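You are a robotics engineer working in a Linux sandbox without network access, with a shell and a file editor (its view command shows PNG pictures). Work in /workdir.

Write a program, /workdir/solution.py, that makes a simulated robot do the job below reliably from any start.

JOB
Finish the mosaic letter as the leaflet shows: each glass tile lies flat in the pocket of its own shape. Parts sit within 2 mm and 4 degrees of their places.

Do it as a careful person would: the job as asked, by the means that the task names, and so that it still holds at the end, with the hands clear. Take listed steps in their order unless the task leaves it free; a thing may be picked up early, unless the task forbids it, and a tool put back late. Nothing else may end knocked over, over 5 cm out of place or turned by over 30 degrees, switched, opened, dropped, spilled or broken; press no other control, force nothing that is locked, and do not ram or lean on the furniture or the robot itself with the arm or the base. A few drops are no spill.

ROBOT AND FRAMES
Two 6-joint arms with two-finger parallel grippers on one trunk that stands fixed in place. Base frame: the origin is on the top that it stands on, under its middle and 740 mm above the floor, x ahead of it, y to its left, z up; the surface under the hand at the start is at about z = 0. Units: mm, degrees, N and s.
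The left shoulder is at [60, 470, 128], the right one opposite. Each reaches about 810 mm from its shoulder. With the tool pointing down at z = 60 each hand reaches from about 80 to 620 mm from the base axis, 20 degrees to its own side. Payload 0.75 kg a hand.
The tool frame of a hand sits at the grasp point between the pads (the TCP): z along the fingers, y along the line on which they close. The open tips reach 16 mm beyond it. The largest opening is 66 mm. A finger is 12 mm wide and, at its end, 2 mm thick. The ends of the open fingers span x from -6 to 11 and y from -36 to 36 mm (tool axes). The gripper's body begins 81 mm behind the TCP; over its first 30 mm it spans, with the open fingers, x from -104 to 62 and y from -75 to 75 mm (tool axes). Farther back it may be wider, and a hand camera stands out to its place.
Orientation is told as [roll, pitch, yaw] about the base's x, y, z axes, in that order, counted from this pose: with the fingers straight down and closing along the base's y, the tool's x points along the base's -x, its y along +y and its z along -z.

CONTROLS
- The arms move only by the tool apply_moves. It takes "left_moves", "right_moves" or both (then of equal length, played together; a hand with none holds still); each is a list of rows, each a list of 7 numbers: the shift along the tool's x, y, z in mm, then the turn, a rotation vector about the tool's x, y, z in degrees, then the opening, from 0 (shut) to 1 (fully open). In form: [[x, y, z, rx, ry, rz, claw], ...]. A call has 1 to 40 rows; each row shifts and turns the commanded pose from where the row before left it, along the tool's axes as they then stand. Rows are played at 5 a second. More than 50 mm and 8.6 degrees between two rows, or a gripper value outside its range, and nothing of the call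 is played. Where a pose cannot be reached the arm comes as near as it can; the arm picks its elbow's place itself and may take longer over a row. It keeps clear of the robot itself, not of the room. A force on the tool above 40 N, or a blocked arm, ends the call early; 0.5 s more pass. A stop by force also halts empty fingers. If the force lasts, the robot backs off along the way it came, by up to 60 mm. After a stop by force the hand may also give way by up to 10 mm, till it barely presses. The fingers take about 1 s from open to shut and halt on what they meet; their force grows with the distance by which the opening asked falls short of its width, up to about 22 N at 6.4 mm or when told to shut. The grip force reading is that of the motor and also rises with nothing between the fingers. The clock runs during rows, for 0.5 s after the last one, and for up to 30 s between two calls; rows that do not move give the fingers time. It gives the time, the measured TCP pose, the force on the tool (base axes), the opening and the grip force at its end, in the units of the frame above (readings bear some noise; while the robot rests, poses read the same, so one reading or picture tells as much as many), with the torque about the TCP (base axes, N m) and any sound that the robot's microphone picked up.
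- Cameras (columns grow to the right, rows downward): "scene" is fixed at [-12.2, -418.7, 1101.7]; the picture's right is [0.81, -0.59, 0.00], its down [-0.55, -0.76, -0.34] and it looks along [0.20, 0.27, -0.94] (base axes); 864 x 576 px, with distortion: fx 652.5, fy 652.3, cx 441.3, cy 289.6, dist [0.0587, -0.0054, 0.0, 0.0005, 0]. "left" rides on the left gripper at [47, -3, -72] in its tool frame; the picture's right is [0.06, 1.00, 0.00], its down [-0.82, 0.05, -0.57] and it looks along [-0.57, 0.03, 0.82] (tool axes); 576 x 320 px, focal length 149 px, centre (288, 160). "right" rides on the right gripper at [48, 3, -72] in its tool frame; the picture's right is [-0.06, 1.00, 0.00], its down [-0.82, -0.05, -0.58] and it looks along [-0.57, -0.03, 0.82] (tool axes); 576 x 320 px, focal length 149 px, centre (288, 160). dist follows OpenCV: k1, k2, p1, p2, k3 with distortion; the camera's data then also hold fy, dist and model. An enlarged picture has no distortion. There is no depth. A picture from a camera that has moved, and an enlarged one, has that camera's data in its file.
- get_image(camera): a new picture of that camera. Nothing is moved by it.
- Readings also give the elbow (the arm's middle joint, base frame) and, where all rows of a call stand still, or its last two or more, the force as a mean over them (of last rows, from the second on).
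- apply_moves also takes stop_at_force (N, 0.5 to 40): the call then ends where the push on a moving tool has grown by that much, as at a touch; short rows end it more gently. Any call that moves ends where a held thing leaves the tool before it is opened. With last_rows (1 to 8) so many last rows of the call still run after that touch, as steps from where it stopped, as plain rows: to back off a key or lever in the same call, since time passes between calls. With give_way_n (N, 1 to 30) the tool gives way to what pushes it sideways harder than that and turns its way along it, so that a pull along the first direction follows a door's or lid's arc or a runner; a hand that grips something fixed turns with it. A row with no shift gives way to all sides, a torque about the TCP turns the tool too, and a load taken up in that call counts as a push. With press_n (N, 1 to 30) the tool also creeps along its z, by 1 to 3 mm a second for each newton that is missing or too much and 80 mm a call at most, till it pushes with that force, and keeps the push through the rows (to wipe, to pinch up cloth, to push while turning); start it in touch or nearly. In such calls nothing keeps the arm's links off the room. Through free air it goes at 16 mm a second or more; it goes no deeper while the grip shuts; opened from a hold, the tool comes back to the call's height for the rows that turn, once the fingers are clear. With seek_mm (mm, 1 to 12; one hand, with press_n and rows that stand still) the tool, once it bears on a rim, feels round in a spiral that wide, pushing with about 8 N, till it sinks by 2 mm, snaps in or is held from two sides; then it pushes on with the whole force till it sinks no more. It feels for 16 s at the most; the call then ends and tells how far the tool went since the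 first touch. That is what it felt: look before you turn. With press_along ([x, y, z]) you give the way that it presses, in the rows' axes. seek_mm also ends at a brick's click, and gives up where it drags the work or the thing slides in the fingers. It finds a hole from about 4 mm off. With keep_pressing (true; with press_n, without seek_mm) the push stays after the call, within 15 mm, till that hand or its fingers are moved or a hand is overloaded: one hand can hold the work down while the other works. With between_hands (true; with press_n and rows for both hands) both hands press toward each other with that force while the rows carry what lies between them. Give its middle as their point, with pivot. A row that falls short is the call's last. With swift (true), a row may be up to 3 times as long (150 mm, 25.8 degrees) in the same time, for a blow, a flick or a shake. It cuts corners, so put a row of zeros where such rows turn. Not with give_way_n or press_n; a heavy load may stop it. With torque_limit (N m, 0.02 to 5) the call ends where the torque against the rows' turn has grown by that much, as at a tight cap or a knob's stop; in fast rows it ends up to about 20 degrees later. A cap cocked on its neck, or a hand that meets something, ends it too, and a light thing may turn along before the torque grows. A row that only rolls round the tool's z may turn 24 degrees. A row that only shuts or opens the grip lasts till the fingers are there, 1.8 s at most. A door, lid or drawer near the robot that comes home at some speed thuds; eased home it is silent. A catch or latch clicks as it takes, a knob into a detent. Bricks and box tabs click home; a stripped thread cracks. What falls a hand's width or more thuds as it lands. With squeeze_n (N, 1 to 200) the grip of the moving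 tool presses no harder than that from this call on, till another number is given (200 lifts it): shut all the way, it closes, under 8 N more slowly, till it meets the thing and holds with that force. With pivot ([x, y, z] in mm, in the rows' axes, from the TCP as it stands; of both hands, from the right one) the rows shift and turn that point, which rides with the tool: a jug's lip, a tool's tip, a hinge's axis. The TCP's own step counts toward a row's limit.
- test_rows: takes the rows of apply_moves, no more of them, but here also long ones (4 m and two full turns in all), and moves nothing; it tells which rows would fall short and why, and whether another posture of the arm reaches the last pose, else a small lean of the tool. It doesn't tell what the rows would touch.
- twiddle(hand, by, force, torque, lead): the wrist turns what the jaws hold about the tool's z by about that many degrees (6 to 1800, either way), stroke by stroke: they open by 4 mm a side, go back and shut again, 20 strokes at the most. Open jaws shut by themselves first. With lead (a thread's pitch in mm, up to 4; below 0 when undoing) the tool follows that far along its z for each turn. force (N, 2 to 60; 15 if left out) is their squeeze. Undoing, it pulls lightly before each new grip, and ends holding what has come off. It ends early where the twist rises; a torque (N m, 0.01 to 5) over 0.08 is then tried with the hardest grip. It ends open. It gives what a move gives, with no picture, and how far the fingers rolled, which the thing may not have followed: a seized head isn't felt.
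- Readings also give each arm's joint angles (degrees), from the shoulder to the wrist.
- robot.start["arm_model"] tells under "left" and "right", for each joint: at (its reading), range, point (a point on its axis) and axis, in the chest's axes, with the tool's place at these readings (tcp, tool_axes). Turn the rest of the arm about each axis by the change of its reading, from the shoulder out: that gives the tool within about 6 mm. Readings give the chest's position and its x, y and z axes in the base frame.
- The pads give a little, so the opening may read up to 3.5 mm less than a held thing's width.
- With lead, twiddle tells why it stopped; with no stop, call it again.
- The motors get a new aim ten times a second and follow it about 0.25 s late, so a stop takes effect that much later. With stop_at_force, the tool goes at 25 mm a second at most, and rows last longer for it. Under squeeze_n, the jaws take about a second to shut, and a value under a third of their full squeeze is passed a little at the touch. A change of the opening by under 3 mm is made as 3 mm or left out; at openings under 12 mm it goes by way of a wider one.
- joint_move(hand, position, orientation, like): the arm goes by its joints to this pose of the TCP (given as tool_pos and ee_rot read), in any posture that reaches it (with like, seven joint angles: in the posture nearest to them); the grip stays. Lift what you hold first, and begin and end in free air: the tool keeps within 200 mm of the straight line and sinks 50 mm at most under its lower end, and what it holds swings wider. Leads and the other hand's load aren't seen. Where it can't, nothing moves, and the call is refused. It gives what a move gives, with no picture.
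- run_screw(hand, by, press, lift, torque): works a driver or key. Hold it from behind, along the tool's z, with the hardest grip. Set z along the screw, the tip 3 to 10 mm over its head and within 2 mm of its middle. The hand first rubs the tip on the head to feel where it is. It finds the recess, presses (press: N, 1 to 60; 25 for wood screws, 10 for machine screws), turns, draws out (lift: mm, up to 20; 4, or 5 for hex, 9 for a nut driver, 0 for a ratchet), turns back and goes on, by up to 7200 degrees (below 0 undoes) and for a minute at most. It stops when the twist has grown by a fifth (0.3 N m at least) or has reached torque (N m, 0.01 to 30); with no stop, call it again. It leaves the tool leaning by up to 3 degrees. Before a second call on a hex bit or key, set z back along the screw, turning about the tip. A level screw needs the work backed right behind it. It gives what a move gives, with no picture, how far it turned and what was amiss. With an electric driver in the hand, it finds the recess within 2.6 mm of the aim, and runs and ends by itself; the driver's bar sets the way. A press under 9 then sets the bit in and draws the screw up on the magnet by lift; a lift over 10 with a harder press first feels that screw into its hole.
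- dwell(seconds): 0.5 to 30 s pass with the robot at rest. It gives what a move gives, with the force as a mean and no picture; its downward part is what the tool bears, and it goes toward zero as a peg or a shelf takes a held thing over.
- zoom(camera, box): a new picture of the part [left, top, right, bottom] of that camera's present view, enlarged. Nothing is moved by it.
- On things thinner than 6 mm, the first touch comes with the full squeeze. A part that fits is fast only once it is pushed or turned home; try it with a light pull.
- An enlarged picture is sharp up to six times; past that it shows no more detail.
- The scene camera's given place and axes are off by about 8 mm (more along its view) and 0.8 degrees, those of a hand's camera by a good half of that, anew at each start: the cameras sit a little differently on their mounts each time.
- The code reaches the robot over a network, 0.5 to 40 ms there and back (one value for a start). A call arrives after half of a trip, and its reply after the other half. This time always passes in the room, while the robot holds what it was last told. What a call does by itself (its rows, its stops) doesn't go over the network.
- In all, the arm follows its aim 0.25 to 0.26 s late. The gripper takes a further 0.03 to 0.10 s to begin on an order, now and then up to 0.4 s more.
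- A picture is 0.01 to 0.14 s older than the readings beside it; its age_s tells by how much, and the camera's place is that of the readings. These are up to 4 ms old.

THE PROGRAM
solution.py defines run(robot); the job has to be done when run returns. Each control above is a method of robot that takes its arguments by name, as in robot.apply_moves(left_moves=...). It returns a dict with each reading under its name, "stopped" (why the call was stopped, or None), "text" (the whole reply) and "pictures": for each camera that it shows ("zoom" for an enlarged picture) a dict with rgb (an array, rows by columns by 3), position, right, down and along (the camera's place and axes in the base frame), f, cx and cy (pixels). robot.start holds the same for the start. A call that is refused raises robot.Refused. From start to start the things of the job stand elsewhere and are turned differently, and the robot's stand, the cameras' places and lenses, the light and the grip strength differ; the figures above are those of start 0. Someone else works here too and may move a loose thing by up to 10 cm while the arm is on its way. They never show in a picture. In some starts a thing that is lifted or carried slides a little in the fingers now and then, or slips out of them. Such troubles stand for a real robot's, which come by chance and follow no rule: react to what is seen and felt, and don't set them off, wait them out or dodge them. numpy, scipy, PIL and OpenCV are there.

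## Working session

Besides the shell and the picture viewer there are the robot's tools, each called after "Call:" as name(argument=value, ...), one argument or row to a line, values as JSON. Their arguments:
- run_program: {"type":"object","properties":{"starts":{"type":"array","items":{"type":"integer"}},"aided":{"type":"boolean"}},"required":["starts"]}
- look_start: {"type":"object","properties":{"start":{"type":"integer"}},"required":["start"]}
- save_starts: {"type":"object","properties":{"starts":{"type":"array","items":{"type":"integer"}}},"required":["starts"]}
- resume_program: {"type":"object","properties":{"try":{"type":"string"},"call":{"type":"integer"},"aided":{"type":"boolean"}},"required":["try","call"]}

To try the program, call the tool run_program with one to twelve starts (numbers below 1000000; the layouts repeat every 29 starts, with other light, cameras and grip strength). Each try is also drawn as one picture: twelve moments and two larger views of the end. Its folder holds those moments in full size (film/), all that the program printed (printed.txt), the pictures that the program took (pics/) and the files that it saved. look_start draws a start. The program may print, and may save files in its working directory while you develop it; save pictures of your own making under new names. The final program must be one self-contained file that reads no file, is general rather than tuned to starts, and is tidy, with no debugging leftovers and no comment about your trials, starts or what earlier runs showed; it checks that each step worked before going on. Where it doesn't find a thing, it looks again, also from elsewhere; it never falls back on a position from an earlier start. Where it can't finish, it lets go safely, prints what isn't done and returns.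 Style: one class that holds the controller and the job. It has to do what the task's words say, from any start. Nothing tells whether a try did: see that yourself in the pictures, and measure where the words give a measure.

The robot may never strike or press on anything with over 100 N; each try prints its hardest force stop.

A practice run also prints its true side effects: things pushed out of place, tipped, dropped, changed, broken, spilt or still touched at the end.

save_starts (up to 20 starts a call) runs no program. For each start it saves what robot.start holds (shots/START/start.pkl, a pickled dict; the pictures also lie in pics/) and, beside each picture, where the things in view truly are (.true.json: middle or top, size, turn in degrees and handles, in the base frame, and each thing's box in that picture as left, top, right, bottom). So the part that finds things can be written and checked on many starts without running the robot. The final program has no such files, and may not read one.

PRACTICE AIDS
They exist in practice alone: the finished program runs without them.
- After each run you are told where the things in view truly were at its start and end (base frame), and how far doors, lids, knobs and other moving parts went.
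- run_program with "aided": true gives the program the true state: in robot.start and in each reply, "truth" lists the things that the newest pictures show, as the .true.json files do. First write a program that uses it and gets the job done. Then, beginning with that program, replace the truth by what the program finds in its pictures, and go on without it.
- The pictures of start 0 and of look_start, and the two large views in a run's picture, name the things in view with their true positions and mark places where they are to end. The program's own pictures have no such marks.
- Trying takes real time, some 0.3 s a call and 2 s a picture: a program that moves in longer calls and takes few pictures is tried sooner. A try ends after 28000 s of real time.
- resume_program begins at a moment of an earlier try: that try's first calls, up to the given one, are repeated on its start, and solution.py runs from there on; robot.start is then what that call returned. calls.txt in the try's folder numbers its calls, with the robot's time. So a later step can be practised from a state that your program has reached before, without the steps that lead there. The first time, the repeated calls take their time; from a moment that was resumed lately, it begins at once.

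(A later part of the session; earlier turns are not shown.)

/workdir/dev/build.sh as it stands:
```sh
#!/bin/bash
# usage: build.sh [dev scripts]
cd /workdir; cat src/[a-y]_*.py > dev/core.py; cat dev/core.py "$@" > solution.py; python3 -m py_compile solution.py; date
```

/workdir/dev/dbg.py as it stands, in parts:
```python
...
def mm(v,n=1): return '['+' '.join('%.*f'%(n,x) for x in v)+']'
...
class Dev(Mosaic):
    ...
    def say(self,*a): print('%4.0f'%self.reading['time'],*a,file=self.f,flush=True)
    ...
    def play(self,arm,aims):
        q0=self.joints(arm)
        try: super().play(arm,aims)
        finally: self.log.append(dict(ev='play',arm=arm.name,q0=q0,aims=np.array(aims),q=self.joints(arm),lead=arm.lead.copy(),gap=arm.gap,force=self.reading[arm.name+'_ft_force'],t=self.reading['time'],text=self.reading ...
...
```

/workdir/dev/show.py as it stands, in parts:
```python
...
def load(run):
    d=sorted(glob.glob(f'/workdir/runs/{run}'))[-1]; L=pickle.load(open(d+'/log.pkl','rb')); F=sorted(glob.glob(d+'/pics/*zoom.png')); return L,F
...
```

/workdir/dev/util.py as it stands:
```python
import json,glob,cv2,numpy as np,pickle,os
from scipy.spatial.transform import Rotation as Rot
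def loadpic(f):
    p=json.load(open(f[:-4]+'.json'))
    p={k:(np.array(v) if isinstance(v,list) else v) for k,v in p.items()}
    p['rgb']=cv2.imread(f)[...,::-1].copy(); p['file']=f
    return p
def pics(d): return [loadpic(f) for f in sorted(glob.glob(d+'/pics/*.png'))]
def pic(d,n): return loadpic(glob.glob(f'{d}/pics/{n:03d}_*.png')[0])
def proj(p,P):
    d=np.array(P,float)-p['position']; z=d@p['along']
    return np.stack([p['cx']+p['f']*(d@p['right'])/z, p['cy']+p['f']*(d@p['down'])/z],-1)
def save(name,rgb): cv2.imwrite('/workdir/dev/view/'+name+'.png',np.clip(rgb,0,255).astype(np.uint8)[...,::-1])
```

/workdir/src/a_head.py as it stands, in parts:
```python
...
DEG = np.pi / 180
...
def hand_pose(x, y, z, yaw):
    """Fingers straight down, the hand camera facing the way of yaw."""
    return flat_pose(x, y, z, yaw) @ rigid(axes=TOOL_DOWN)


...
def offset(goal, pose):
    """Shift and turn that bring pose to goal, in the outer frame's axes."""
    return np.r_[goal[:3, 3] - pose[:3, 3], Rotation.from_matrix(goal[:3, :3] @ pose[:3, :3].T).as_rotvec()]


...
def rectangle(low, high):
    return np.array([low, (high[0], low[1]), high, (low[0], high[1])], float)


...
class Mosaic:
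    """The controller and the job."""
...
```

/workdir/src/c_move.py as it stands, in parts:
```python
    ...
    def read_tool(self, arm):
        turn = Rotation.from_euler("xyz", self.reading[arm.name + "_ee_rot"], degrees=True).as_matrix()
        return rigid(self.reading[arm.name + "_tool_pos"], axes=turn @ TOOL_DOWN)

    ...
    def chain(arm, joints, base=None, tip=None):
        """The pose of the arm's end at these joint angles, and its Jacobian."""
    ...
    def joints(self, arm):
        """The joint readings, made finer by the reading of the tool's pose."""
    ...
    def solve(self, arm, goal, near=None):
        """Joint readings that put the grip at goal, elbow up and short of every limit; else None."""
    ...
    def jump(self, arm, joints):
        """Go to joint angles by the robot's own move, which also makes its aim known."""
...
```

```bash
cd /workdir && tail -12 runs/015_start3/log.txt; tail -8 runs/015_start1/log.txt; grep -h spot runs/015_start*/log.txt | cut -c1-200; grep -h LOWER runs/015_start{1,10,3}/log.txt; grep -h "steer.*False" runs/015_start*/log.txt
```

```text
  84    load True [-0.0 0.3 -1.2 0.1 -0.1 0.1] open 39.6/40.7
  84    fit #25 pocket 213/223 z -0.3 d [-0.3 0.1 -0.3 0.0 0.1 0.0]
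  84    steer [0.2 -0.4 -1.9 -0.0 -0.5 -0.1] -> 0 True 
  92    steer [-1.0 -0.1 1.1 -0.4 -0.3 -0.1] -> 8 True [0.1 -0.0 -0.2 -0.4 -0.5 -0.4]
  94    LOWER [-0.6 0.2 0.4 0.8 0.8 0.3] F [-0.8, 0.8, 3.7]
  96 PLAN 3 white [242 300] left lean 0 cost 0.2  (0s; real 149)
 101    fit #26 white 125/125 z -0.1 d [0.7 0.1 -1.1 0.0 -0.0 -1.0]
 102    steer [-3.2 2.7 -13.5 0.7 0.9 -0.3] -> 1 True [-0.7 1.6 -3.3 0.2 0.4 0.1]
 105    steer [0.9 1.3 -0.1 0.1 -0.1 0.2] -> 2 True [0.1 0.7 -0.4 0.1 -0.0 -0.3]
 106    fit #27 white 80/103 z 0.0 d [0.5 -0.0 0.1 -0.0 0.0 0.1]
 106    load True [0.3 0.2 0.4 -0.1 0.1 0.2] open 37.8/38.8
 110 TROUBLE the left arm stopped: stopped in row 7 (left hand): the held thing left the tool; the commanded pose is now the measured one
 306    LOWER [-0.8 -0.7 0.1 -0.3 0.5 0.2] F [-2.6, -5.7, 4.8]
 308 PLAN 8 blue [316 176] left lean 0 cost 1.2  (0s; real 444)
 315    fit #47 blue 107/115 z -3.1 d [-1.1 0.1 -4.2 0.0 0.0 -0.1]
 317    steer [-2.5 -1.7 -11.0 -0.3 -0.0 0.1] -> 2 True [0.7 0.4 0.6 0.0 -0.0 -0.2]
 318    steer [-0.4 -0.3 0.3 0.1 0.0 -0.2] -> 0 True 
 319    fit #48 blue 59/121 z -3.0 d [-1.3 0.2 0.1 -0.0 0.0 -0.1]
 319    load False [0.4 0.4 -0.6 -0.1 -0.1 -0.2] open 37.7/38.2
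 319 TROUBLE tile 9 does not sit in the fingers as it should
  62   spot #17 2:0.77(119,-298) 4:0.61(319,-271)
  62   spot #18 3:0.64(-4,-98) 3:0.64(214,-34) 4:0.63(231,-69) 4:0.62(246,86) 4:0.59(281,92) 5:0.81(228,214) 6:0.60(185,1) 7:0.75(-5,-99) 7:0.69(212,-31) 11:0.60(244,86) 11:0.61(230,-68)
  62   spot #19 5:0.67(228,214)
  62   spot #20 4:0.77(319,-271) 6:0.78(315,-431) 9:0.56(316,-271) 10:0.57(314,-432) 11:0.60(320,-273)
  62   spot #21 3:0.57(361,102) 4:0.59(362,98) 4:0.58(282,92) 8:0.87(316,176) 11:0.60(360,96) 11:0.58(280,90)
  62   spot #22 1:0.80(362,350) 1:0.68(325,276) 3:0.86(433,426) 7:0.66(431,425) 9:0.83(327,276)
  62   spot #17 6:0.66(161,-322) 7:0.58(212,-702)
  62   spot #18 0:0.88(156,-179) 5:0.85(139,86) 5:0.72(153,-175) 6:0.68(236,97)
  62   spot #19 1:0.88(288,350) 1:0.65(204,272) 2:0.58(63,313) 2:0.56(57,293) 8:0.86(61,303) 9:0.57(289,349)
  62   spot #20 4:0.60(366,-265) 7:0.64(669,-316) 11:0.67(363,-265)
  62   spot #21 1:0.56(413,198) 4:0.57(415,28) 4:0.56(380,20) 7:0.56(520,-90) 7:0.56(378,200) 9:0.60(415,28) 10:0.56(367,184) 11:0.63(419,25) 11:0.65(378,22) 11:0.57(338,16)
  62   spot #22 1:0.86(288,350) 3:0.83(391,517) 6:0.59(517,426) 7:0.64(392,517) 9:0.55(287,347) 10:0.76(517,426)
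  61   spot #17 4:0.76(305,-336) 6:0.91(190,-272) 10:0.60(188,-271)
  61   spot #18 0:0.85(259,-183) 2:0.84(105,-195) 3:0.93(292,210) 3:0.68(245,-58) 3:0.57(229,-20) 4:0.93(254,45) 4:0.60(232,-20) 4:0.66(139,-78) 5:0.80(135,86) 6:0.74(230,-20) 6:0.58(254,47) 6:0.60(16
  61   spot #19 1:0.95(163,358) 1:0.61(295,293) 7:0.55(293,210) 9:0.96(294,292) 9:0.58(163,360)
  61   spot #20 3:0.75(470,-341) 4:0.81(305,-336) 7:0.85(472,-339) 7:0.55(698,-245) 11:0.55(306,-337)
  61   spot #21 1:0.70(356,72) 1:0.61(398,76) 3:0.61(287,67) 3:0.94(292,210) 4:0.56(409,-98) 4:0.55(323,74) 4:0.67(557,138) 4:0.56(553,-159) 7:0.67(286,69) 9:0.60(338,-98) 9:0.57(398,75) 9:0.56(409,-9
  61   spot #22 1:0.62(295,293) 3:0.56(498,232) 8:0.94(375,384) 9:0.96(294,292)
  61   spot #17 0:0.59(189,-276) 3:0.72(188,-277) 7:0.69(185,-276)
  61   spot #18 3:0.60(280,169) 4:0.74(248,147) 4:0.60(231,116) 6:0.77(226,81) 7:0.77(279,169) 7:0.59(11,-20) 9:0.85(122,151) 9:0.56(279,166) 10:0.60(224,82) 10:0.56(238,40) 10:0.64(229,116) 11:0.69(1
  61   spot #19 3:0.98(242,300) 6:0.61(218,438) 7:0.68(240,303) 8:0.70(317,485) 10:0.91(219,436)
  61   spot #20 3:0.69(365,-332) 7:0.82(363,-329)
  61   spot #21 3:0.74(280,169) 4:0.67(394,1) 4:0.59(312,173) 6:0.85(353,-73) 7:0.73(279,169) 7:0.63(353,159) 9:0.57(325,2) 9:0.55(571,239) 11:0.66(398,2) 11:0.59(559,141) 11:0.69(361,5)
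  61   spot #22 1:0.83(484,452) 1:0.61(567,237) 4:0.55(681,299) 4:0.57(547,281) 5:0.84(363,389) 8:0.84(317,485) 9:0.64(571,238) 11:0.62(682,300) 11:0.59(547,282)
  90    LOWER [0.8 0.7 0.1 0.4 0.3 0.1] F [0.0, 1.1, 2.8]
 125    LOWER [-0.6 -1.3 3.0 -0.4 -0.6 -0.3] F [0.1, -2.6, 6.5]
 135    LOWER [0.0 -0.6 2.7 -0.2 0.2 -0.1] F [-2.0, -5.5, 4.5]
 142    LOWER [-0.2 -0.5 -0.8 -0.9 0.3 -0.1] F [-7.7, -20.8, -0.4]
 172    LOWER [0.4 0.9 1.0 0.0 -0.1 0.1] F [-0.3, 1.3, 4.3]
 202    LOWER [1.1 -0.4 -0.6 -0.2 -0.4 -0.0] F [0.9, 3.8, 5.1]
 232    LOWER [-0.5 2.7 -1.2 1.2 -0.1 -0.1] F [-0.2, 7.6, 8.9]
 267    LOWER [1.2 -1.2 2.7 -0.4 -0.3 -0.3] F [-2.2, -3.4, 6.0]
 272    LOWER [0.1 -0.1 1.2 0.2 0.6 -0.2] F [1.4, 5.0, 4.4]
 306    LOWER [-0.8 -0.7 0.1 -0.3 0.5 0.2] F [-2.6, -5.7, 4.8]
  82    LOWER [-2.0 -1.6 -1.1 -0.9 0.1 -0.1] F [-1.3, -3.9, 6.8]
 116    LOWER [0.1 1.0 -0.8 0.6 0.8 -0.0] F [-7.1, 8.4, 5.6]
 134    LOWER [-0.4 0.1 0.1 0.6 0.4 -0.0] F [-5.8, 7.4, 5.4]
 161    LOWER [-1.4 -1.2 2.5 0.7 0.1 -0.0] F [-3.6, 9.8, 7.7]
 169    LOWER [-0.3 0.1 -0.3 1.1 -0.0 -0.0] F [-2.2, 4.3, 3.5]
 198    LOWER [0.4 -0.3 -0.3 -0.1 -0.4 0.2] F [-5.4, 8.8, 4.8]
 237    LOWER [-1.2 0.2 -0.3 -0.8 1.4 0.1] F [2.2, -2.8, 6.9]
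  94    LOWER [-0.6 0.2 0.4 0.8 0.8 0.3] F [-0.8, 0.8, 3.7]
 113    steer [0.9 3.5 4.0 1.1 -0.4 0.2] -> 3 False [0.5 1.8 4.4 0.7 -0.3 -0.0]
 123    steer [2.8 1.2 3.1 0.7 -0.2 -0.2] -> 10 False [0.9 0.7 -2.3 0.3 0.6 0.2]
 266    steer [-2.4 1.0 0.5 0.0 -0.2 0.3] -> 10 False [-1.1 0.4 -0.1 0.3 0.2 0.4]
 305    steer [0.3 2.1 1.8 0.6 -0.3 -0.1] -> 10 False [0.4 0.1 -0.1 -0.1 -0.3 -0.2]
 159    steer [-0.2 0.6 0.6 -0.4 -0.1 -0.1] -> 10 False [1.1 0.7 0.3 -0.6 -0.1 0.0]
 196    steer [-0.0 0.3 3.8 -0.3 0.1 -0.2] -> 10 False [-0.8 0.2 -0.6 0.4 0.5 -0.3]
 235    steer [-1.4 -1.7 0.3 -0.1 -0.1 0.1] -> 10 False [0.7 0.3 0.3 1.0 -1.3 -0.1]
 143    steer [0.4 -0.1 4.8 -0.4 -0.4 0.0] -> 10 False [0.3 -0.0 -1.0 -0.3 -0.4 0.0]
 253    steer [0.4 -0.6 0.3 0.3 -0.1 -0.0] -> 10 False [-0.3 -0.8 0.8 0.2 0.0 0.1]
 365    steer [-1.0 -1.2 0.3 -0.3 -0.2 -0.2] -> 10 False [0.1 -0.8 0.7 0.2 -0.5 -0.0]
 378    steer [0.3 -0.2 -0.9 0.1 0.1 -0.1] -> 10 False [-1.0 0.5 -2.6 -0.2 0.4 -0.0]
```

```bash
cd /workdir/dev && cat plot.py | head -30; cat > n1.py <<'E'
import sys; from show import *
rows=[]
for run in sys.argv[1:]:
  for d in sorted(glob.glob('/workdir/runs/'+run)):
    L=pickle.load(open(d+'/log.pkl','rb'))
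    for a,b in zip(L,L[1:]):
        if b['ev']=='nudge': rows.append(np.degrees([b['change'],b['q']-b['q0'],a['aims'][-1]-b['q0'],a['aims'][-1]-b['q']]))
R=np.array(rows); print(R.shape)
W=250; im=np.full((2*W*2,W*6,3),255,np.uint8)[:3*W]
for j in range(6):
    def P(r,x,y,sx,sy,ox=0,oy=0): return int(j*W+W/2+(x-ox)/sx*W/2),int(r*W+W/2-(y-oy)/sy*W/2)
    for r in range(3): cv2.rectangle(im,(j*W,r*W),(j*W+W,r*W+W),(0,0,0),1); cv2.line(im,(j*W+W//2,r*W),(j*W+W//2,r*W+W),(200,200,200)); cv2.line(im,(j*W,r*W+W//2),(j*W+W,r*W+W//2),(200,200,200))
    cv2.line(im,P(0,-.6,-.6,.6,.6),P(0,.6,.6,.6,.6),(200,200,200))
    oy=[0,-1,-.45,0,.1,0][j]; sy=[.5,1.6,1,.6,.6,.6][j]
    for c,dq,aim,lead in R[:,:,j]:
        col=(0,0,255) if c>0 else (255,0,0) if c<0 else (0,160,0)
        cv2.circle(im,P(0,np.clip(c,-.59,.59),np.clip(dq,-.59,.59),.6,.6),2,col,-1)
        cv2.circle(im,P(1,np.clip(dq,-.59,.59),lead,.6,sy,0,oy),2,col,-1)
        cv2.circle(im,P(2,np.clip(aim,oy-sy*1.3,oy+sy*1.3),np.clip(dq,-.59,.59),sy*1.3,.6,oy),2,col,-1)
    c,dq=R[:,0,j],R[:,1,j]; s=(c!=0)&(abs(c)<.3); print(j,'n',s.sum(),'err rms %.3f'%np.sqrt(np.mean((dq-c)[s]**2)),'stuck %.2f'%np.mean(abs(dq[s])<.02),'rest drift rms %.3f'%np.sqrt(np.mean(dq[c==0]**2)))
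cv2.imwrite('view/s.png',im)
E
python3 n1.py '015_*'
```

```text
import numpy as np,cv2
COL=[(200,0,0),(0,140,0),(0,0,220),(0,140,200),(160,0,160),(90,90,90)]
def panel(series,w=440,h=330,title='',lines=True):
    im=np.full((h,w,3),255,np.uint8); A=np.vstack([np.c_[x,y] for x,y in series]); lo,hi=A.min(0),A.max(0); sp=np.maximum(hi-lo,1e-6); lo=lo-.05*sp; sp*=1.1
    f=lambda x,y:np.c_[(np.array(x)-lo[0])/sp[0]*(w-45)+45,(1-(np.array(y)-lo[1])/sp[1])*(h-20)].astype(np.int32)
    for ax in(0,1):
        st=10**np.floor(np.log10(sp[ax]/3)); st*=[k for k in(1,2,5,10) if sp[ax]/(st*k)<9][0]
        for v in np.arange(np.ceil(lo[ax]/st)*st,lo[ax]+sp[ax],st):
            u,vv=f([v],[v])[0]
            if ax==0: cv2.line(im,(u,0),(u,h-20),(220,)*3); cv2.putText(im,'%g'%round(v,4),(u-12,h-6),0,.35,(0,0,0))
            else: cv2.line(im,(45,vv),(w,vv),(220,)*3); cv2.putText(im,'%g'%round(v,4),(0,vv+4),0,.35,(0,0,0))
    for k,(x,y) in enumerate(series):
        p=f(x,y)
        if lines: cv2.polylines(im,[p],False,COL[k%6],1,cv2.LINE_AA)
        for q in p: cv2.circle(im,tuple(int(a) for a in q),2,COL[k%6],-1)
    cv2.putText(im,title,(50,14),0,.45,(0,0,0)); return im
def grid(ps,cols=3,name='s'):
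    while len(ps)%cols: ps.append(ps[0]*0+255)
    cv2.imwrite(f'/workdir/dev/view/{name}.png',np.vstack([np.hstack(ps[i:i+cols]) for i in range(0,len(ps),cols)]))
(284, 4, 6)
0 n 29 err rms 0.148 stuck 0.00 rest drift rms 0.037
1 n 97 err rms 0.244 stuck 0.18 rest drift rms 0.041
2 n 114 err rms 0.242 stuck 0.13 rest drift rms 0.143
3 n 89 err rms 0.156 stuck 0.11 rest drift rms 0.073
4 n 41 err rms 0.150 stuck 0.20 rest drift rms 0.181
5 n 124 err rms 0.214 stuck 0.23 rest drift rms 0.089
```

View /workdir/dev/view/s.png

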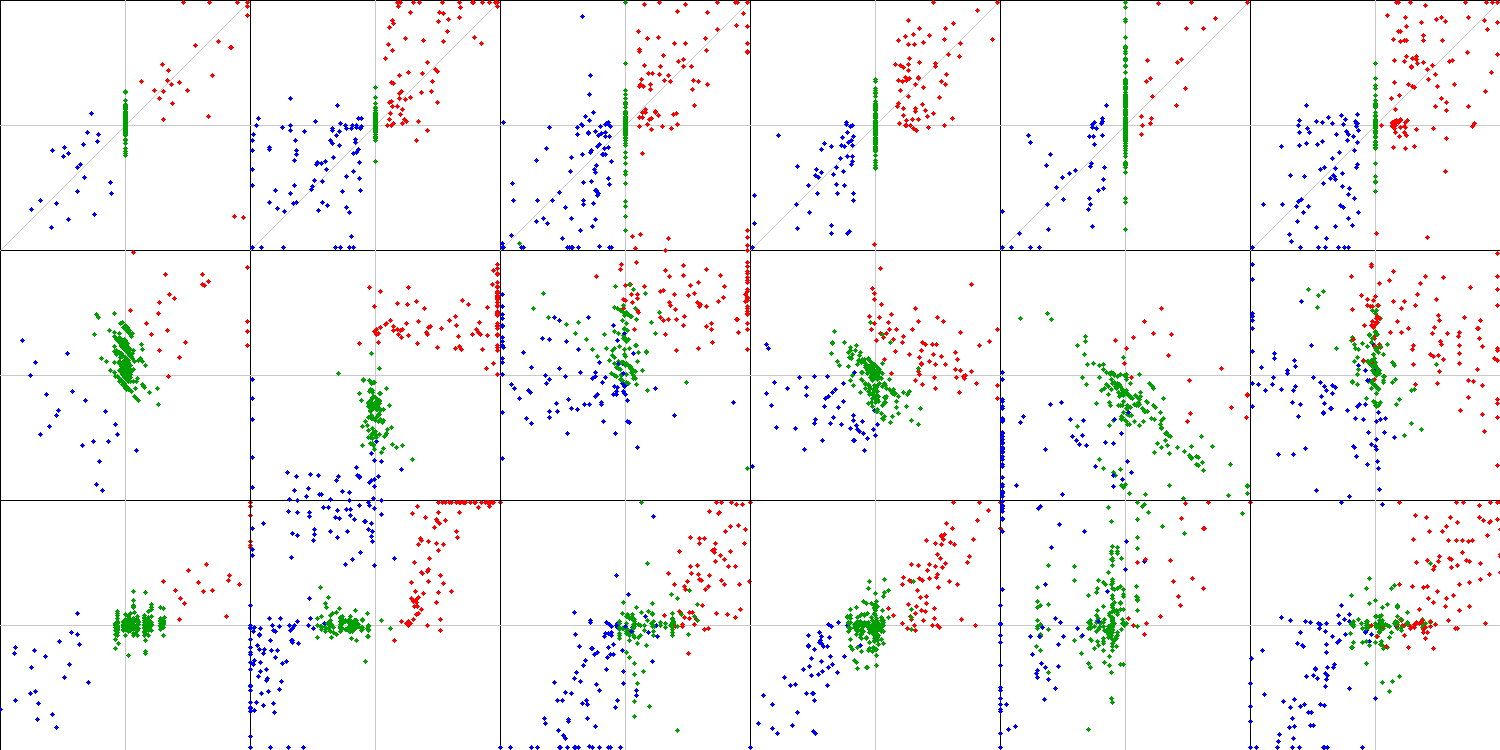

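```bash
cd /workdir/dev && cat > n2.py <<'E'
import sys; from show import *
L,F=load(sys.argv[1]); t0,t1=map(float,sys.argv[2:4]); ref=None
f=lambda v:' '.join('%5.2f'%x for x in np.degrees(v))
for a,b in zip(L,L[1:]):
    if a['ev']=='play' and t0<=a['t']<=t1:
        if ref is None: ref=a['q']; print(f(ref))
        print('%5.1f %2d aim'%(a['t'],len(a['aims'])),f(a['aims'][-1]-ref),'| q',f(a['q']-ref),'| lead',f(a['aims'][-1]-a['q']), '| want '+f(b['change']) if b['ev']=='nudge' else '')
E
python3 n2.py 015_start12 242 255;python3 n2.py 015_start12 353 367;python3 n2.py 015_start1 110 124
```

```text
71.50 45.73 50.71 -5.72 85.72 22.10
243.1 23 aim  0.24 -0.84  0.05 -0.04 -0.34 -0.20 | q  0.00  0.00  0.00  0.00  0.00  0.00 | lead  0.24 -0.84  0.05 -0.04 -0.34 -0.20 
244.2  3 aim -0.13 -3.44  3.11  0.42 -3.38 -0.41 | q  0.04 -0.12  2.10  0.21 -2.51 -0.23 | lead -0.17 -3.32  1.01  0.21 -0.87 -0.18 
245.1  2 aim  0.06 -3.03  2.32 -0.08 -2.46 -0.36 | q  0.04 -0.13  2.13 -0.07 -2.45 -0.21 | lead  0.02 -2.90  0.19 -0.01 -0.01 -0.15 | want  0.00 -0.11  0.13 -0.15  0.00  0.00
246.1  2 aim  0.05 -1.55  1.77  0.31 -2.40 -0.34 | q  0.03 -0.14  2.08 -0.08 -2.40 -0.22 | lead  0.03 -1.41 -0.31  0.39  0.00 -0.13 | want  0.00  0.00  0.00  0.15  0.00  0.00
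247.0  2 aim  0.05 -1.55  1.71  0.46 -2.35 -0.35 | q  0.03 -0.15  2.07 -0.05 -2.44 -0.22 | lead  0.02 -1.40 -0.35  0.51  0.09 -0.13 | want  0.00  0.00  0.00  0.18  0.00  0.00
247.9  2 aim  0.04 -1.57  2.32  0.59 -2.38 -0.35 | q  0.04 -0.15  2.13  0.45 -2.38 -0.30 | lead  0.00 -1.42  0.19  0.14 -0.01 -0.05 | want  0.00  0.00  0.08  0.16  0.00  0.00
248.8  2 aim  0.05 -1.56  1.77  0.04 -2.32 -0.29 | q  0.03 -0.13  1.69  0.25 -2.01 -0.36 | lead  0.02 -1.43  0.09 -0.21 -0.32  0.07 | want  0.00  0.00  0.00 -0.37  0.00  0.12
249.8  2 aim  0.05  0.10  1.33 -0.08 -1.95 -0.17 | q  0.01  0.72  1.50  0.03 -1.83 -0.41 | lead  0.03 -0.62 -0.17 -0.10 -0.12  0.24 | want  0.00  0.19  0.00 -0.15  0.00  0.15
250.7  2 aim  0.03 -2.73  1.14  0.35 -1.78 -0.04 | q  0.03  0.71  1.13  0.13 -1.49 -0.13 | lead  0.01 -3.44  0.01  0.22 -0.29  0.09 | want  0.00 -0.57  0.00  0.11  0.00  0.17
251.6  2 aim  0.04 -2.86  0.78  0.18 -1.43 -0.39 | q  0.05  0.57  0.89  0.13 -1.14 -0.18 | lead -0.00 -3.43 -0.12  0.05 -0.30 -0.21 | want  0.00 -0.37  0.00  0.00  0.00 -0.11
252.5  2 aim  0.06 -4.03  3.21  0.18 -3.36 -0.23 | q  0.03 -0.72  2.66  0.15 -2.85 -0.16 | lead  0.03 -3.31  0.55  0.03 -0.51 -0.06 | want  0.00 -1.22  2.13  0.00 -2.12  0.00
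253.4  2 aim  0.04 -0.69  1.68  0.20 -2.96 -0.21 | q  0.02 -0.23  2.40  0.12 -2.92 -0.16 | lead  0.03 -0.46 -0.72  0.08 -0.03 -0.05 | want  0.00  0.31 -0.08  0.00  0.00  0.00
254.8  4 aim  0.03  0.31  2.26  0.17 -3.03 -0.20 | q  0.02  0.62  2.32  0.12 -2.96 -0.16 | lead  0.02 -0.31 -0.05  0.05 -0.07 -0.04 
73.38 46.14 50.86 -10.98 76.86 -133.10
353.8 28 aim  0.09 -0.31 -0.31 -0.14 -0.20 -0.20 | q  0.00  0.00  0.00  0.00  0.00  0.00 | lead  0.09 -0.31 -0.31 -0.14 -0.20 -0.20 
354.8  2 aim -0.04  0.13 -1.36 -0.11 -0.00  0.17 | q -0.01  0.62 -0.61 -0.00 -0.02 -0.00 | lead -0.03 -0.49 -0.75 -0.11  0.01  0.18 | want  0.00  0.32 -0.67  0.00  0.00  0.09
355.9  3 aim -0.35 -1.81  1.32  0.20 -2.51  0.41 | q -0.25  0.55  0.95  0.22 -1.95  0.24 | lead -0.10 -2.36  0.38 -0.02 -0.56  0.17 
356.9  2 aim -0.29  0.19 -0.02  0.66 -1.95 -0.30 | q -0.30  0.58  0.90  0.71 -2.01 -0.25 | lead  0.01 -0.39 -0.92 -0.04  0.06 -0.04 | want  0.00  0.07 -0.23  0.38  0.00 -0.28
357.8  2 aim -0.34 -0.74 -0.11  0.55 -2.01  0.05 | q -0.31  0.65  0.57  0.78 -2.06 -0.29 | lead -0.03 -1.40 -0.68 -0.23  0.04  0.33 | want  0.00  0.00 -0.13  0.00  0.00  0.14
358.7  2 aim -0.35 -1.69  1.01  0.63 -2.06  0.19 | q -0.33  0.65  1.12  0.79 -2.10 -0.01 | lead -0.02 -2.34 -0.11 -0.16  0.04  0.20 | want  0.00 -0.09  0.25  0.00  0.00  0.18
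359.8  2 aim -0.37 -1.78  0.14  0.64 -2.10 -0.23 | q -0.32  0.65 -0.05  0.69 -1.53 -0.09 | lead -0.05 -2.43  0.19 -0.05 -0.57 -0.14 | want  0.00 -0.11 -0.25  0.00  0.00 -0.13
360.7  2 aim -0.36 -2.57  2.26  0.53 -3.65  0.28 | q -0.31  0.44  2.18  0.67 -3.54 -0.20 | lead -0.05 -3.00  0.08 -0.13 -0.11  0.47 | want  0.00 -0.81  2.36  0.00 -1.94  0.14
361.7  2 aim -0.35 -2.90  2.40  0.51 -3.52  0.52 | q -0.30  0.15  2.45  0.70 -3.44  0.04 | lead -0.05 -3.05 -0.05 -0.19 -0.08  0.47 | want  0.00 -0.61  0.17  0.00  0.00  0.29
362.6  2 aim -0.34 -3.11  1.85  0.55 -3.42  0.21 | q -0.32 -0.04  2.46  0.74 -3.44  0.02 | lead -0.02 -3.08 -0.61 -0.20  0.02  0.19 | want  0.00 -0.28 -0.21  0.00  0.00  0.00
363.5  2 aim -0.36 -3.18  1.67  0.59 -3.42  0.18 | q -0.33 -0.05  1.67  0.77 -3.06 -0.01 | lead -0.02 -3.13  0.00 -0.18 -0.36  0.19 | want  0.00 -0.09 -0.22  0.00  0.00  0.00
364.4  2 aim -0.37 -0.34  1.82  0.62 -3.04  0.15 | q -0.35  0.52  1.66  0.71 -2.74 -0.02 | lead -0.02 -0.85  0.16 -0.08 -0.30  0.18 | want  0.00  0.11  0.18  0.00  0.00  0.00
365.4  2 aim -0.39 -2.90  1.27  0.82 -2.72  0.14 | q -0.33  0.22  1.63  0.75 -2.67  0.01 | lead -0.06 -3.12 -0.35  0.07 -0.05  0.14 | want  0.00 -0.30 -0.14  0.14  0.00  0.00
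366.7  4 aim -0.37  0.41  1.52  0.63 -2.65  0.17 | q -0.33  0.56  1.66  0.69 -2.65 -0.01 | lead -0.04 -0.15 -0.14 -0.06 -0.00  0.18 
68.79 53.08 36.55  3.20 89.88 65.89
110.0 13 aim -0.09  0.23 -2.00  0.06  0.73 -0.01 | q  0.00  0.00  0.00  0.00  0.00  0.00 | lead -0.09  0.23 -2.00  0.06  0.73 -0.01 
111.0  2 aim  0.10 -2.09 -0.28  0.26 -1.01 -0.53 | q -0.03  0.13  0.92  0.09 -1.13 -0.40 | lead  0.13 -2.21 -1.20  0.17  0.11 -0.13 | want  0.00 -0.41  0.00  0.11 -0.81 -0.15
111.9  2 aim  0.07 -2.62 -0.21  0.10 -0.95  0.31 | q -0.02  0.05  0.13  0.11 -0.62  0.03 | lead  0.09 -2.67 -0.35 -0.01 -0.33  0.28 | want  0.00 -0.75 -0.49  0.00  0.00  0.23
112.8  2 aim  0.08 -2.61 -0.65  0.12 -0.45 -0.35 | q -0.01  0.02  0.02  0.10 -0.50 -0.21 | lead  0.10 -2.63 -0.67  0.01  0.05 -0.14 | want  0.00 -0.34 -0.38  0.00  0.00 -0.20
113.9  3 aim  0.46 -3.31  2.75 -0.11 -3.45  0.21 | q  0.26 -0.47  2.72 -0.02 -3.11 -0.09 | lead  0.20 -2.84  0.04 -0.09 -0.34  0.30 
115.0  2 aim  0.36 -1.62  1.56 -0.75 -2.94  0.46 | q  0.24 -0.64  2.35 -0.50 -3.00  0.31 | lead  0.12 -0.98 -0.79 -0.25  0.06  0.14 | want  0.00  0.00 -0.53 -0.58  0.00  0.23
115.9  2 aim  0.34 -0.17  1.29 -0.53 -2.82 -0.04 | q  0.24  0.02  2.03 -0.52 -3.00  0.06 | lead  0.10 -0.19 -0.74 -0.01  0.18 -0.10 | want  0.00  0.21 -0.31  0.00  0.00 -0.21
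116.8  2 aim  0.34 -2.99  1.70 -0.55 -2.83  0.09 | q  0.27  0.01  1.94 -0.53 -2.93  0.07 | lead  0.07 -3.00 -0.23 -0.02  0.10  0.02 | want  0.00 -0.45  0.00  0.00  0.00  0.00
117.8  2 aim  0.37 -3.26  1.61 -0.86 -2.76  0.11 | q  0.27 -0.28  1.66 -0.58 -2.57  0.09 | lead  0.10 -2.98 -0.04 -0.28 -0.19  0.02 | want  0.00 -0.39  0.00 -0.10  0.00  0.00
118.7  2 aim  0.37 -0.22  0.76 -0.64 -2.39  0.12 | q  0.29  0.43  1.28 -0.59 -2.43  0.10 | lead  0.08 -0.65 -0.52 -0.05  0.04  0.03 | want  0.00  0.12 -0.15  0.00  0.00  0.00
119.6  2 aim  0.39 -3.04  1.44 -0.96 -2.26  0.13 | q  0.33  0.33  1.31 -0.95 -2.01  0.12 | lead  0.07 -3.37  0.13 -0.01 -0.24  0.01 | want  0.00 -0.51  0.07 -0.10  0.00  0.00
120.5  2 aim  0.43 -3.10  0.26 -0.62 -1.84  0.15 | q  0.33 -0.07  0.32 -0.69 -1.41  0.09 | lead  0.10 -3.02 -0.06  0.07 -0.43  0.06 | want  0.00 -0.14 -0.49  0.16  0.00  0.00
121.4  2 aim  0.43  0.20 -0.18 -0.86 -1.23  0.35 | q  0.34  1.19 -0.78 -0.69 -0.76  0.10 | lead  0.09 -0.99  0.60 -0.17 -0.47  0.25 | want  0.00  0.65 -0.26 -0.11  0.00  0.08
122.3  2 aim  0.44 -2.07 -0.68 -0.98 -0.59  0.16 | q  0.32  1.28 -1.29 -0.69 -0.16  0.10 | lead  0.12 -3.35  0.61 -0.29 -0.43  0.06 | want  0.00 -0.18  0.00 -0.14  0.00  0.00
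123.2  2 aim  0.43 -4.25  3.19 -0.77 -3.68  0.43 | q  0.34 -1.01  2.74 -0.67 -3.22  0.41 | lead  0.08 -3.24  0.45 -0.10 -0.46  0.02 | want  0.00 -2.24  4.36  0.00 -3.57  0.09
```

```bash
cd /workdir && cat > dev/s5.py <<'E'
def run(robot):
    m=Dev(robot); arm=m.arms[0]
    q=m.solve(arm,hand_pose(60+555*np.cos(.9),470-555*np.sin(.9),90,0.3)); m.jump(arm,q)
    f=lambda v:' '.join('%5.2f'%x for x in np.degrees(v))
    m.say(f(q))
    def go(d,n=1,extra=0):
        a0=arm.aim; m.play(arm,[a0+np.radians(d)*(i+1)/n for i in range(n)]+[a0+np.radians(d)]*extra)
        raw=np.radians(m.reading['left_joint angles'])[arm.used]
        m.say('aim',f((arm.aim-q)[[1,2,4]]),'q',f((m.joints(arm)-q)[[1,2,4]]),'raw',f((raw-q)[[1,2,4]]),mm(offset(m.read_tool(arm),m.chain(arm,raw)[0])[:3]))
    E=np.eye(6)
    for i in range(2): go(0*E[0])
    for s in(-1,1):
        for i in range(8): go(s*.25*E[2])
    m.say('shoulder')
    for s in(-1,1):
        for i in range(8): go(s*.5*E[1])
    m.say('big')
    for d in([0,-2.5,0,0,0,0],[0,2.5,0,0,0,0],[0,0,-1,0,0,0],[0,0,1,0,0,0],[0,-1.3,3,0,-1.7,0],[0,1.3,-3,0,1.7,0]):
        go(np.array(d,float),2); go(0*E[0])
E
bash dev/build.sh dev/dbg.py dev/s5.py
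```

```text
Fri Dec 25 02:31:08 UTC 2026
```

Call:
run_program(
  starts=[12],
  aided=true,
)

```text
start 12: the program ran to its end; ended at 37 s after 47 calls; force stops 0; side effects: none; picture: runs/016_start12/film.png
truly, at the start (base frame, mm): glass tile middle [249.0, -183.0, 7.0], turned -145.0 degrees; glass tile middle [160.0, 359.0, 7.0], turned -65.0 degrees; glass tile middle [99.0, -198.0, 7.0], turned -6.0 degrees; glass tile middle [291.0, 208.0, 7.0], turned 101.0 degrees; glass tile middle [300.0, -336.0, 7.0], turned 116.0 degrees; glass tile middle [130.0, 84.0, 7.0], turned 147.0 degrees; glass tile middle [186.0, -272.0, 7.0], turned -82.0 degrees; glass tile middle [459.0, -341.0, 7.0], turned -168.0 degrees; glass tile middle [371.0, 381.0, 7.0], turned 90.0 degrees; glass tile middle [288.0, 288.0, 7.0], turned 98.0 degrees; glass tile middle [151.0, 183.0, 7.0], turned -167.0 degrees; glass tile middle [130.0, -84.0, 7.0], turned -37.0 degrees; mosaic letter blank middle [302.0, -10.0, 16.0], turned -90.0 degrees; leaflet middle [567.0, 29.0, 133.0], turned -90.0 degrees
truly, at the end (base frame, mm): glass tile middle [249.0, -183.0, 7.0], turned -145.0 degrees; glass tile middle [160.0, 359.0, 7.0], turned -65.0 degrees; glass tile middle [99.0, -198.0, 7.0], turned -6.0 degrees; glass tile middle [291.0, 208.0, 7.0], turned 101.0 degrees; glass tile middle [300.0, -336.0, 7.0], turned 116.0 degrees; glass tile middle [130.0, 84.0, 7.0], turned 147.0 degrees; glass tile middle [186.0, -272.0, 7.0], turned -82.0 degrees; glass tile middle [459.0, -341.0, 7.0], turned -168.0 degrees; glass tile middle [371.0, 381.0, 7.0], turned 90.0 degrees; glass tile middle [288.0, 288.0, 7.0], turned 98.0 degrees; glass tile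 middle [151.0, 183.0, 7.0], turned -167.0 degrees; glass tile middle [130.0, -84.0, 7.0], turned -37.0 degrees; mosaic letter blank middle [302.0, -10.0, 16.0], turned -90.0 degrees; leaflet middle [567.0, 29.0, 133.0], turned -90.0 degrees
```

```bash
cd /workdir && cat runs/016*/log.txt
```

```text
   1 51.24 45.68 42.26  0.04 92.07 68.40
   2 aim  0.00  0.00  0.00 q  0.24  1.05 -0.09 raw  0.22  1.04 -0.07 [-0.1 -0.0 -0.3]
   3 aim  0.00  0.00  0.00 q  0.29  0.97 -0.04 raw  0.32  0.94 -0.07 [-0.2 0.2 0.2]
   4 aim  0.00 -0.25  0.00 q  0.61  0.16  0.23 raw  0.62  0.14  0.23 [-0.0 0.2 -0.1]
   4 aim  0.00 -0.50  0.00 q  0.71 -0.10  0.27 raw  0.72 -0.16  0.23 [-0.1 0.4 -0.2]
   5 aim  0.00 -0.75  0.00 q  0.84 -0.66  0.32 raw  0.82 -0.66  0.33 [0.0 0.0 -0.2]
   6 aim  0.00 -1.00  0.00 q  0.79 -0.61  0.07 raw  0.82 -0.66  0.03 [-0.1 0.3 0.0]
   6 aim  0.00 -1.25  0.00 q  0.88 -1.06  0.33 raw  0.92 -1.06  0.33 [0.2 0.2 0.4]
   7 aim  0.00 -1.50  0.00 q  0.86 -1.02  0.29 raw  0.92 -1.06  0.23 [-0.0 0.5 0.4]
   8 aim  0.00 -1.75  0.00 q  0.91 -1.72  0.45 raw  0.92 -1.76  0.43 [-0.1 0.2 -0.1]
   9 aim  0.00 -2.00  0.00 q  0.91 -1.89  0.38 raw  0.92 -1.96  0.33 [-0.0 0.6 -0.3]
   9 aim  0.00 -1.75  0.00 q  0.89 -1.49 -0.00 raw  0.92 -1.56 -0.07 [0.0 0.7 -0.0]
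  10 aim  0.00 -1.50  0.00 q  0.87 -1.43 -0.01 raw  0.92 -1.46 -0.07 [0.1 0.5 0.3]
  11 aim  0.00 -1.25  0.00 q  0.92 -1.43  0.26 raw  0.92 -1.46  0.23 [0.1 0.4 -0.2]
  12 aim  0.00 -1.00  0.00 q  0.91 -0.82  0.08 raw  0.92 -0.86  0.03 [0.1 0.5 -0.2]
  12 aim  0.00 -0.75  0.00 q  0.91 -0.74  0.05 raw  0.92 -0.76  0.03 [0.3 0.4 -0.0]
  13 aim  0.00 -0.50  0.00 q  0.90  0.06 -0.27 raw  0.92  0.04 -0.27 [0.3 0.4 0.1]
  14 aim  0.00 -0.25  0.00 q  0.91  0.30 -0.22 raw  0.92  0.24 -0.27 [0.1 0.6 -0.2]
  15 aim  0.00  0.00  0.00 q  0.87  0.57 -0.23 raw  0.92  0.54 -0.27 [0.4 0.6 0.3]
  15 shoulder
  16 aim -0.50  0.00  0.00 q  0.91  0.17  0.27 raw  0.92  0.14  0.23 [0.2 0.5 -0.1]
  16 aim -1.00  0.00  0.00 q  0.92  0.15  0.26 raw  0.92  0.14  0.23 [0.3 0.4 -0.1]
  17 aim -1.50  0.00  0.00 q  0.84  0.17  0.39 raw  0.92  0.14  0.33 [0.3 0.7 0.6]
  18 aim -2.00  0.00  0.00 q  0.85  0.16  0.38 raw  0.92  0.14  0.33 [0.0 0.3 0.6]
  19 aim -2.50  0.00  0.00 q  0.78 -0.36  0.65 raw  0.82 -0.36  0.63 [-0.3 -0.1 0.3]
  20 aim -3.00  0.00  0.00 q  0.43 -0.31  0.57 raw  0.42 -0.36  0.53 [-0.0 0.4 -0.4]
  20 aim -3.50  0.00  0.00 q -0.32 -0.24  0.46 raw -0.28 -0.26  0.43 [0.1 0.3 0.3]
  21 aim -4.00  0.00  0.00 q -1.23  0.10  0.02 raw -1.18  0.14  0.03 [0.2 -0.0 0.7]
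  22 aim -3.50  0.00  0.00 q -1.22  0.03  0.17 raw -1.18  0.04  0.13 [0.1 0.3 0.4]
  22 aim -3.00  0.00  0.00 q -1.24  0.06  0.04 raw -1.28  0.04  0.03 [0.1 0.3 -0.5]
  23 aim -2.50  0.00  0.00 q -1.28  0.13  0.02 raw -1.28  0.14  0.03 [0.2 0.1 -0.0]
  24 aim -2.00  0.00  0.00 q -1.27  0.15  0.03 raw -1.28  0.14  0.03 [0.2 0.2 -0.1]
  25 aim -1.50  0.00  0.00 q -1.11  0.16  0.13 raw -1.08  0.14  0.13 [0.3 0.4 0.1]
  25 aim -1.00  0.00  0.00 q -0.00 -0.39  0.61 raw  0.02 -0.46  0.53 [-0.0 0.7 -0.1]
  26 aim -0.50  0.00  0.00 q  0.07  0.38 -0.04 raw  0.12  0.34 -0.07 [0.4 0.6 0.2]
  27 aim  0.00  0.00  0.00 q  0.65  0.27  0.14 raw  0.62  0.24  0.13 [0.4 0.6 -0.5]
  27 big
  28 aim -2.50  0.00  0.00 q  0.52 -0.03  0.14 raw  0.52 -0.06  0.13 [0.2 0.4 -0.2]
  28 aim -2.50  0.00  0.00 q  0.49 -0.03  0.17 raw  0.52 -0.06  0.13 [0.1 0.4 0.1]
  29 aim  0.00  0.00  0.00 q  0.97 -0.34  0.45 raw  0.92 -0.36  0.43 [0.0 0.3 -0.6]
  30 aim  0.00  0.00  0.00 q  1.01 -0.41  0.50 raw  1.02 -0.36  0.53 [0.3 -0.1 0.4]
  31 aim  0.00 -1.00  0.00 q  1.01 -0.74  0.46 raw  1.02 -0.76  0.43 [0.0 0.3 0.0]
  32 aim  0.00 -1.00  0.00 q  1.02 -0.79  0.46 raw  1.02 -0.86  0.43 [-0.1 0.5 -0.4]
  33 aim  0.00  0.00  0.00 q  0.99 -0.31  0.18 raw  1.02 -0.36  0.13 [-0.1 0.5 0.0]
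  33 aim  0.00  0.00  0.00 q  0.99 -0.29  0.19 raw  1.02 -0.36  0.13 [-0.2 0.5 -0.1]
  34 aim -1.30  3.00 -1.70 q  0.92  2.57 -1.25 raw  0.92  2.54 -1.27 [-0.0 0.2 -0.2]
  35 aim -1.30  3.00 -1.70 q  0.92  2.58 -1.25 raw  0.92  2.54 -1.27 [-0.0 0.3 -0.2]
  36 aim  0.00  0.00  0.00 q  0.99  0.66 -0.15 raw  1.02  0.64 -0.17 [-0.0 0.2 0.2]
  37 aim  0.00  0.00  0.00 q  0.99  0.61 -0.10 raw  1.02  0.54 -0.17 [-0.2 0.5 -0.1]
```

```bash
cd /workdir/dev && cat > n3.py <<'E'
from show import *
class Fake: pass
D=[]
for s in (1,3,10,12):
    r=Fake(); r.start=pickle.load(open(f'../shots/{s}/start.pkl','rb')); m=Mosaic(r); A={a.name:a for a in m.arms}
    L,F=load(f'015_start{s}')
    for a,b in zip(L,L[1:]):
        if b['ev']=='nudge':
            arm=A[a['arm']]; J=m.chain(arm,a['q'])[1]; J[:3]/=1000
            D.append((J,a['aims'][-1]-a['q'],a['q']-a['q0'],a['q'],a['gap']==0,s*2+(a['arm']=='left')))
J,lead,dq,Q,held,who=map(np.array,zip(*D)); print(len(J))
def real(lam,w,tp,tr,minit=1,step=1.):
    W=np.r_[1,1,1,w,w,w]; Jw=J*W[:,None]; G=Jw.transpose(0,2,1)@np.linalg.inv(Jw@Jw.transpose(0,2,1)+lam**2*np.eye(6))@Jw*step
    rem=lead.copy()
    for it in range(40):
        e=(J@rem[...,None])[...,0]; go=(np.linalg.norm(e[:,:3],axis=1)>tp)|(np.linalg.norm(e[:,3:],axis=1)>tr)|(it<minit)
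        if not go.any(): break
        rem=rem-go[:,None]*(G@rem[...,None])[...,0]
    return lead-rem
reach=np.abs(J[:,2,1]); er=np.abs(J[:,2,2])
def score(R,show=False):
    out=[]
    for j in(1,2,4,3,5):
        ss=[]
        for d in(-1,1):
            s=dq[:,j]*d>.12*DEG; X=np.c_[np.ones(s.sum()),reach[s]-.5,held[s]]
            c=np.linalg.lstsq(X,R[s,j]/DEG,rcond=None)[0]; ss.append(R[s,j]/DEG-X@c)
            if show: print(j,d,s.sum(),c.round(2),ss[-1].std().round(3))
        out.append(np.concatenate(ss).std())
    return np.array(out)
print('none',score(lead,True).round(3))
res=[]
for lam in(.01,.02,.03,.05,.07,.1,.15):
  for w in(.1,.2,.3,.5,1):
    for tp in(.3e-3,.5e-3,.8e-3,1e-3,1.5e-3,2e-3,3e-3):
      for tr in(.003,.005,.01,.02):
        sc=score(real(lam,w,tp,tr)); res.append((sc[1]+sc[2]*1.5+sc[0]*.5,lam,w,tp,tr,sc.round(3)))
res.sort(key=lambda r:r[0])
for r in res[:12]: print(r)
score(real(*res[0][1:5]),True)
E
python3 n3.py
```

```text
284
1 -1 47 [-2.65 -4.22 -0.06] 0.342
1 1 81 [-0.48 -2.37 -0.11] 0.313
2 -1 66 [-0.28  1.93 -0.08] 0.32
2 1 79 [ 0.23  0.1  -0.26] 0.282
4 -1 84 [-0.23  0.43  0.1 ] 0.269
4 1 63 [-0.21 -1.24  0.02] 0.19
3 -1 40 [ 0.03 -0.13 -0.12] 0.144
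3 1 53 [0.04 0.02 0.02] 0.134
5 -1 53 [ 0.07  0.07 -0.11] 0.246
5 1 68 [ 0.16  0.22 -0.01] 0.242
none [0.324 0.3   0.238 0.138 0.244]
(np.float64(0.5553890273821833), 0.15, 0.2, 0.003, 0.01, array([0.252, 0.219, 0.14 , 0.079, 0.098]))
(np.float64(0.5553890273821833), 0.15, 0.2, 0.003, 0.02, array([0.252, 0.219, 0.14 , 0.079, 0.098]))
(np.float64(0.5645749821083281), 0.15, 0.3, 0.003, 0.01, array([0.252, 0.218, 0.147, 0.098, 0.13 ]))
(np.float64(0.5645749821083281), 0.15, 0.3, 0.003, 0.02, array([0.252, 0.218, 0.147, 0.098, 0.13 ]))
(np.float64(0.5653797695600764), 0.15, 0.3, 0.003, 0.005, array([0.253, 0.218, 0.147, 0.098, 0.131]))
(np.float64(0.5677268989970062), 0.15, 0.1, 0.003, 0.02, array([0.255, 0.222, 0.146, 0.055, 0.048]))
(np.float64(0.5688867915944535), 0.15, 0.1, 0.003, 0.01, array([0.257, 0.222, 0.146, 0.056, 0.05 ]))
(np.float64(0.569349188975937), 0.15, 0.2, 0.0015, 0.01, array([0.271, 0.196, 0.159, 0.085, 0.106]))
(np.float64(0.569349188975937), 0.15, 0.2, 0.0015, 0.02, array([0.271, 0.196, 0.159, 0.085, 0.106]))
(np.float64(0.5722515345561701), 0.15, 0.2, 0.002, 0.01, array([0.276, 0.21 , 0.15 , 0.081, 0.102]))
(np.float64(0.5722515345561701), 0.15, 0.2, 0.002, 0.02, array([0.276, 0.21 , 0.15 , 0.081, 0.102]))
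(np.float64(0.572626964576627), 0.15, 0.3, 0.002, 0.01, array([0.276, 0.204, 0.154, 0.1  , 0.134]))
1 -1 47 [-1.96 -3.36 -0.24] 0.247
1 1 81 [-0.32 -1.62 -0.21] 0.255
2 -1 66 [-0.63 -0.4   0.  ] 0.243
2 1 79 [-0.16 -1.15 -0.28] 0.197
4 -1 84 [-0.02  0.62  0.04] 0.141
4 1 63 [0.02 0.33 0.04] 0.138
3 -1 40 [-0.01 -0.24 -0.04] 0.07
3 1 53 [ 0.04 -0.08  0.01] 0.084
5 -1 53 [ 0.01 -0.05 -0.04] 0.103
5 1 68 [ 0.07  0.15 -0.  ] 0.094
```

```bash
cd /workdir/dev && cat > n4.py <<'E'
from show import *
class Fake: pass
D=[]
for s in (1,3,10,12):
    r=Fake(); r.start=pickle.load(open(f'../shots/{s}/start.pkl','rb')); m=Mosaic(r); A={a.name:a for a in m.arms}
    L,F=load(f'015_start{s}'); last={}
    for a,b in zip(L,L[1:]):
        if b['ev']=='nudge':
            arm=A[a['arm']]; J=m.chain(arm,a['q0'])[1]; J[:3]/=1000
            D.append((J,a['aims']-a['q0'],a['q']-a['q0'],last[a['arm']]-a['q0'],a['gap']==0,s*2+(a['arm']=='left')))
        if a['ev']=='play': last[a['arm']]=a['aims'][-1]
J,aims,dq,prev,held,who=map(np.array,zip(*D))
reach=np.abs(J[:,2,1]); er=np.abs(J[:,2,2])
def make(lam,w,tp,tr,minit=0):
    W=np.r_[1,1,1,w,w,w]; Jw=J*W[:,None]; G=Jw.transpose(0,2,1)@np.linalg.inv(Jw@Jw.transpose(0,2,1)+lam**2*np.eye(6))@Jw
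    def ik(seed,target):
        rem=target-seed
        for it in range(40):
            e=(J@rem[...,None])[...,0]; go=(np.linalg.norm(e[:,:3],axis=1)>tp)|(np.linalg.norm(e[:,3:],axis=1)>tr)|(it<minit)
            if not go.any(): break
            rem=rem-go[:,None]*(G@rem[...,None])[...,0]
        return target-rem
    return ik
def variants(ik,kind):
    z=0*dq
    if kind=='once': return ik(z,aims[:,1])
    if kind=='chain': return ik(ik(z,aims[:,0]),aims[:,1])
    if kind=='chain4':
        r=z
        for t in((prev+aims[:,0])/2,aims[:,0],aims.mean(1),aims[:,1]): r=ik(r,t)
        return r
    if kind=='prev': return ik(ik(prev,aims[:,0]),aims[:,1])
    if kind=='none': return aims[:,1]
def score(R,show=False):
    out=[]
    for j in range(6):
        X=np.c_[np.ones(len(R)),reach-.5,er-.28,held] if j in(1,2) else np.c_[np.ones(len(R)),held]
        r,y=R[:,j]/DEG,dq[:,j]/DEG; n=X.shape[1]; c=np.zeros((2,n)); c[:,0]=[(-.1,.1),(-2.3,-.4),(-.6,-.1),(-.1,.1),(-.1,.1),(-.1,.1)][j]
        for it in range(6):
            for d in(0,1):
                s=(r-X@c[d])*(2*d-1)>-.03
                if s.sum()>n+3: c[d]=np.linalg.lstsq(np.vstack([X[s],.05*np.eye(n)]),np.r_[(r-y)[s],np.zeros(n)],rcond=None)[0]
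        p=np.minimum(r-X@c[0],0)+np.maximum(r-X@c[1],0); out.append(np.sqrt(np.mean((p-y)**2)))
        if show: print(j,c.round(2).tolist())
    return np.array(out)
print('none',score(aims[:,1],True).round(3))
rng=np.random.default_rng(0)
for kind in('once','chain','chain4','prev'):
    res=[]; 
    for i in range(900):
        p=np.exp(rng.uniform(np.log([.01,.05,.2e-3,.002]),np.log([.2,1,4e-3,.03]))) if i<500 else min(res,key=lambda r:r[0])[1]*np.exp(rng.normal(size=4)*.15)
        sc=score(variants(make(*p),kind)); res.append((sc.sum(),p,sc))
    res.sort(key=lambda r:r[0]); print(kind,res[0][1].round(4),res[0][2].round(3),round(res[0][0],3)); score(variants(make(*res[0][1]),kind),kind=='chain')
E
python3 n4.py
```

```text
0 [[-0.19, 0.06], [0.31, -0.1]]
1 [[-2.86, -6.04, 3.26, 0.04], [-0.35, -2.13, 1.95, -0.13]]
2 [[-0.34, 2.03, -1.11, -0.19], [0.28, 0.42, -0.37, -0.08]]
3 [[-0.1, -0.08], [0.16, -0.01]]
4 [[-0.32, -0.1], [0.18, -0.2]]
5 [[-0.22, 0.08], [0.24, -0.02]]
none [0.071 0.114 0.203 0.103 0.187 0.177]
once [0.025  0.1622 0.0008 0.0027] [0.07  0.112 0.198 0.102 0.185 0.174] 0.841
chain [1.220e-01 2.846e-01 2.000e-04 3.400e-03] [0.068 0.115 0.197 0.103 0.186 0.177] 0.845
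0 [[-0.16, 0.04], [0.26, -0.05]]
1 [[-2.73, -5.67, 3.19, -0.02], [-0.33, -1.96, 1.55, -0.18]]
2 [[-0.34, 1.67, -0.63, -0.17], [0.14, 0.05, -1.08, -0.03]]
3 [[-0.06, -0.09], [0.15, -0.02]]
4 [[-0.26, -0.09], [0.08, -0.07]]
5 [[-0.16, 0.05], [0.16, 0.03]]
chain4 [1.98e-02 6.96e-01 6.00e-04 5.60e-03] [0.07  0.113 0.199 0.103 0.183 0.181] 0.849
prev [1.100e-02 6.009e-01 3.000e-04 2.100e-03] [0.071 0.114 0.203 0.102 0.186 0.177] 0.854
```

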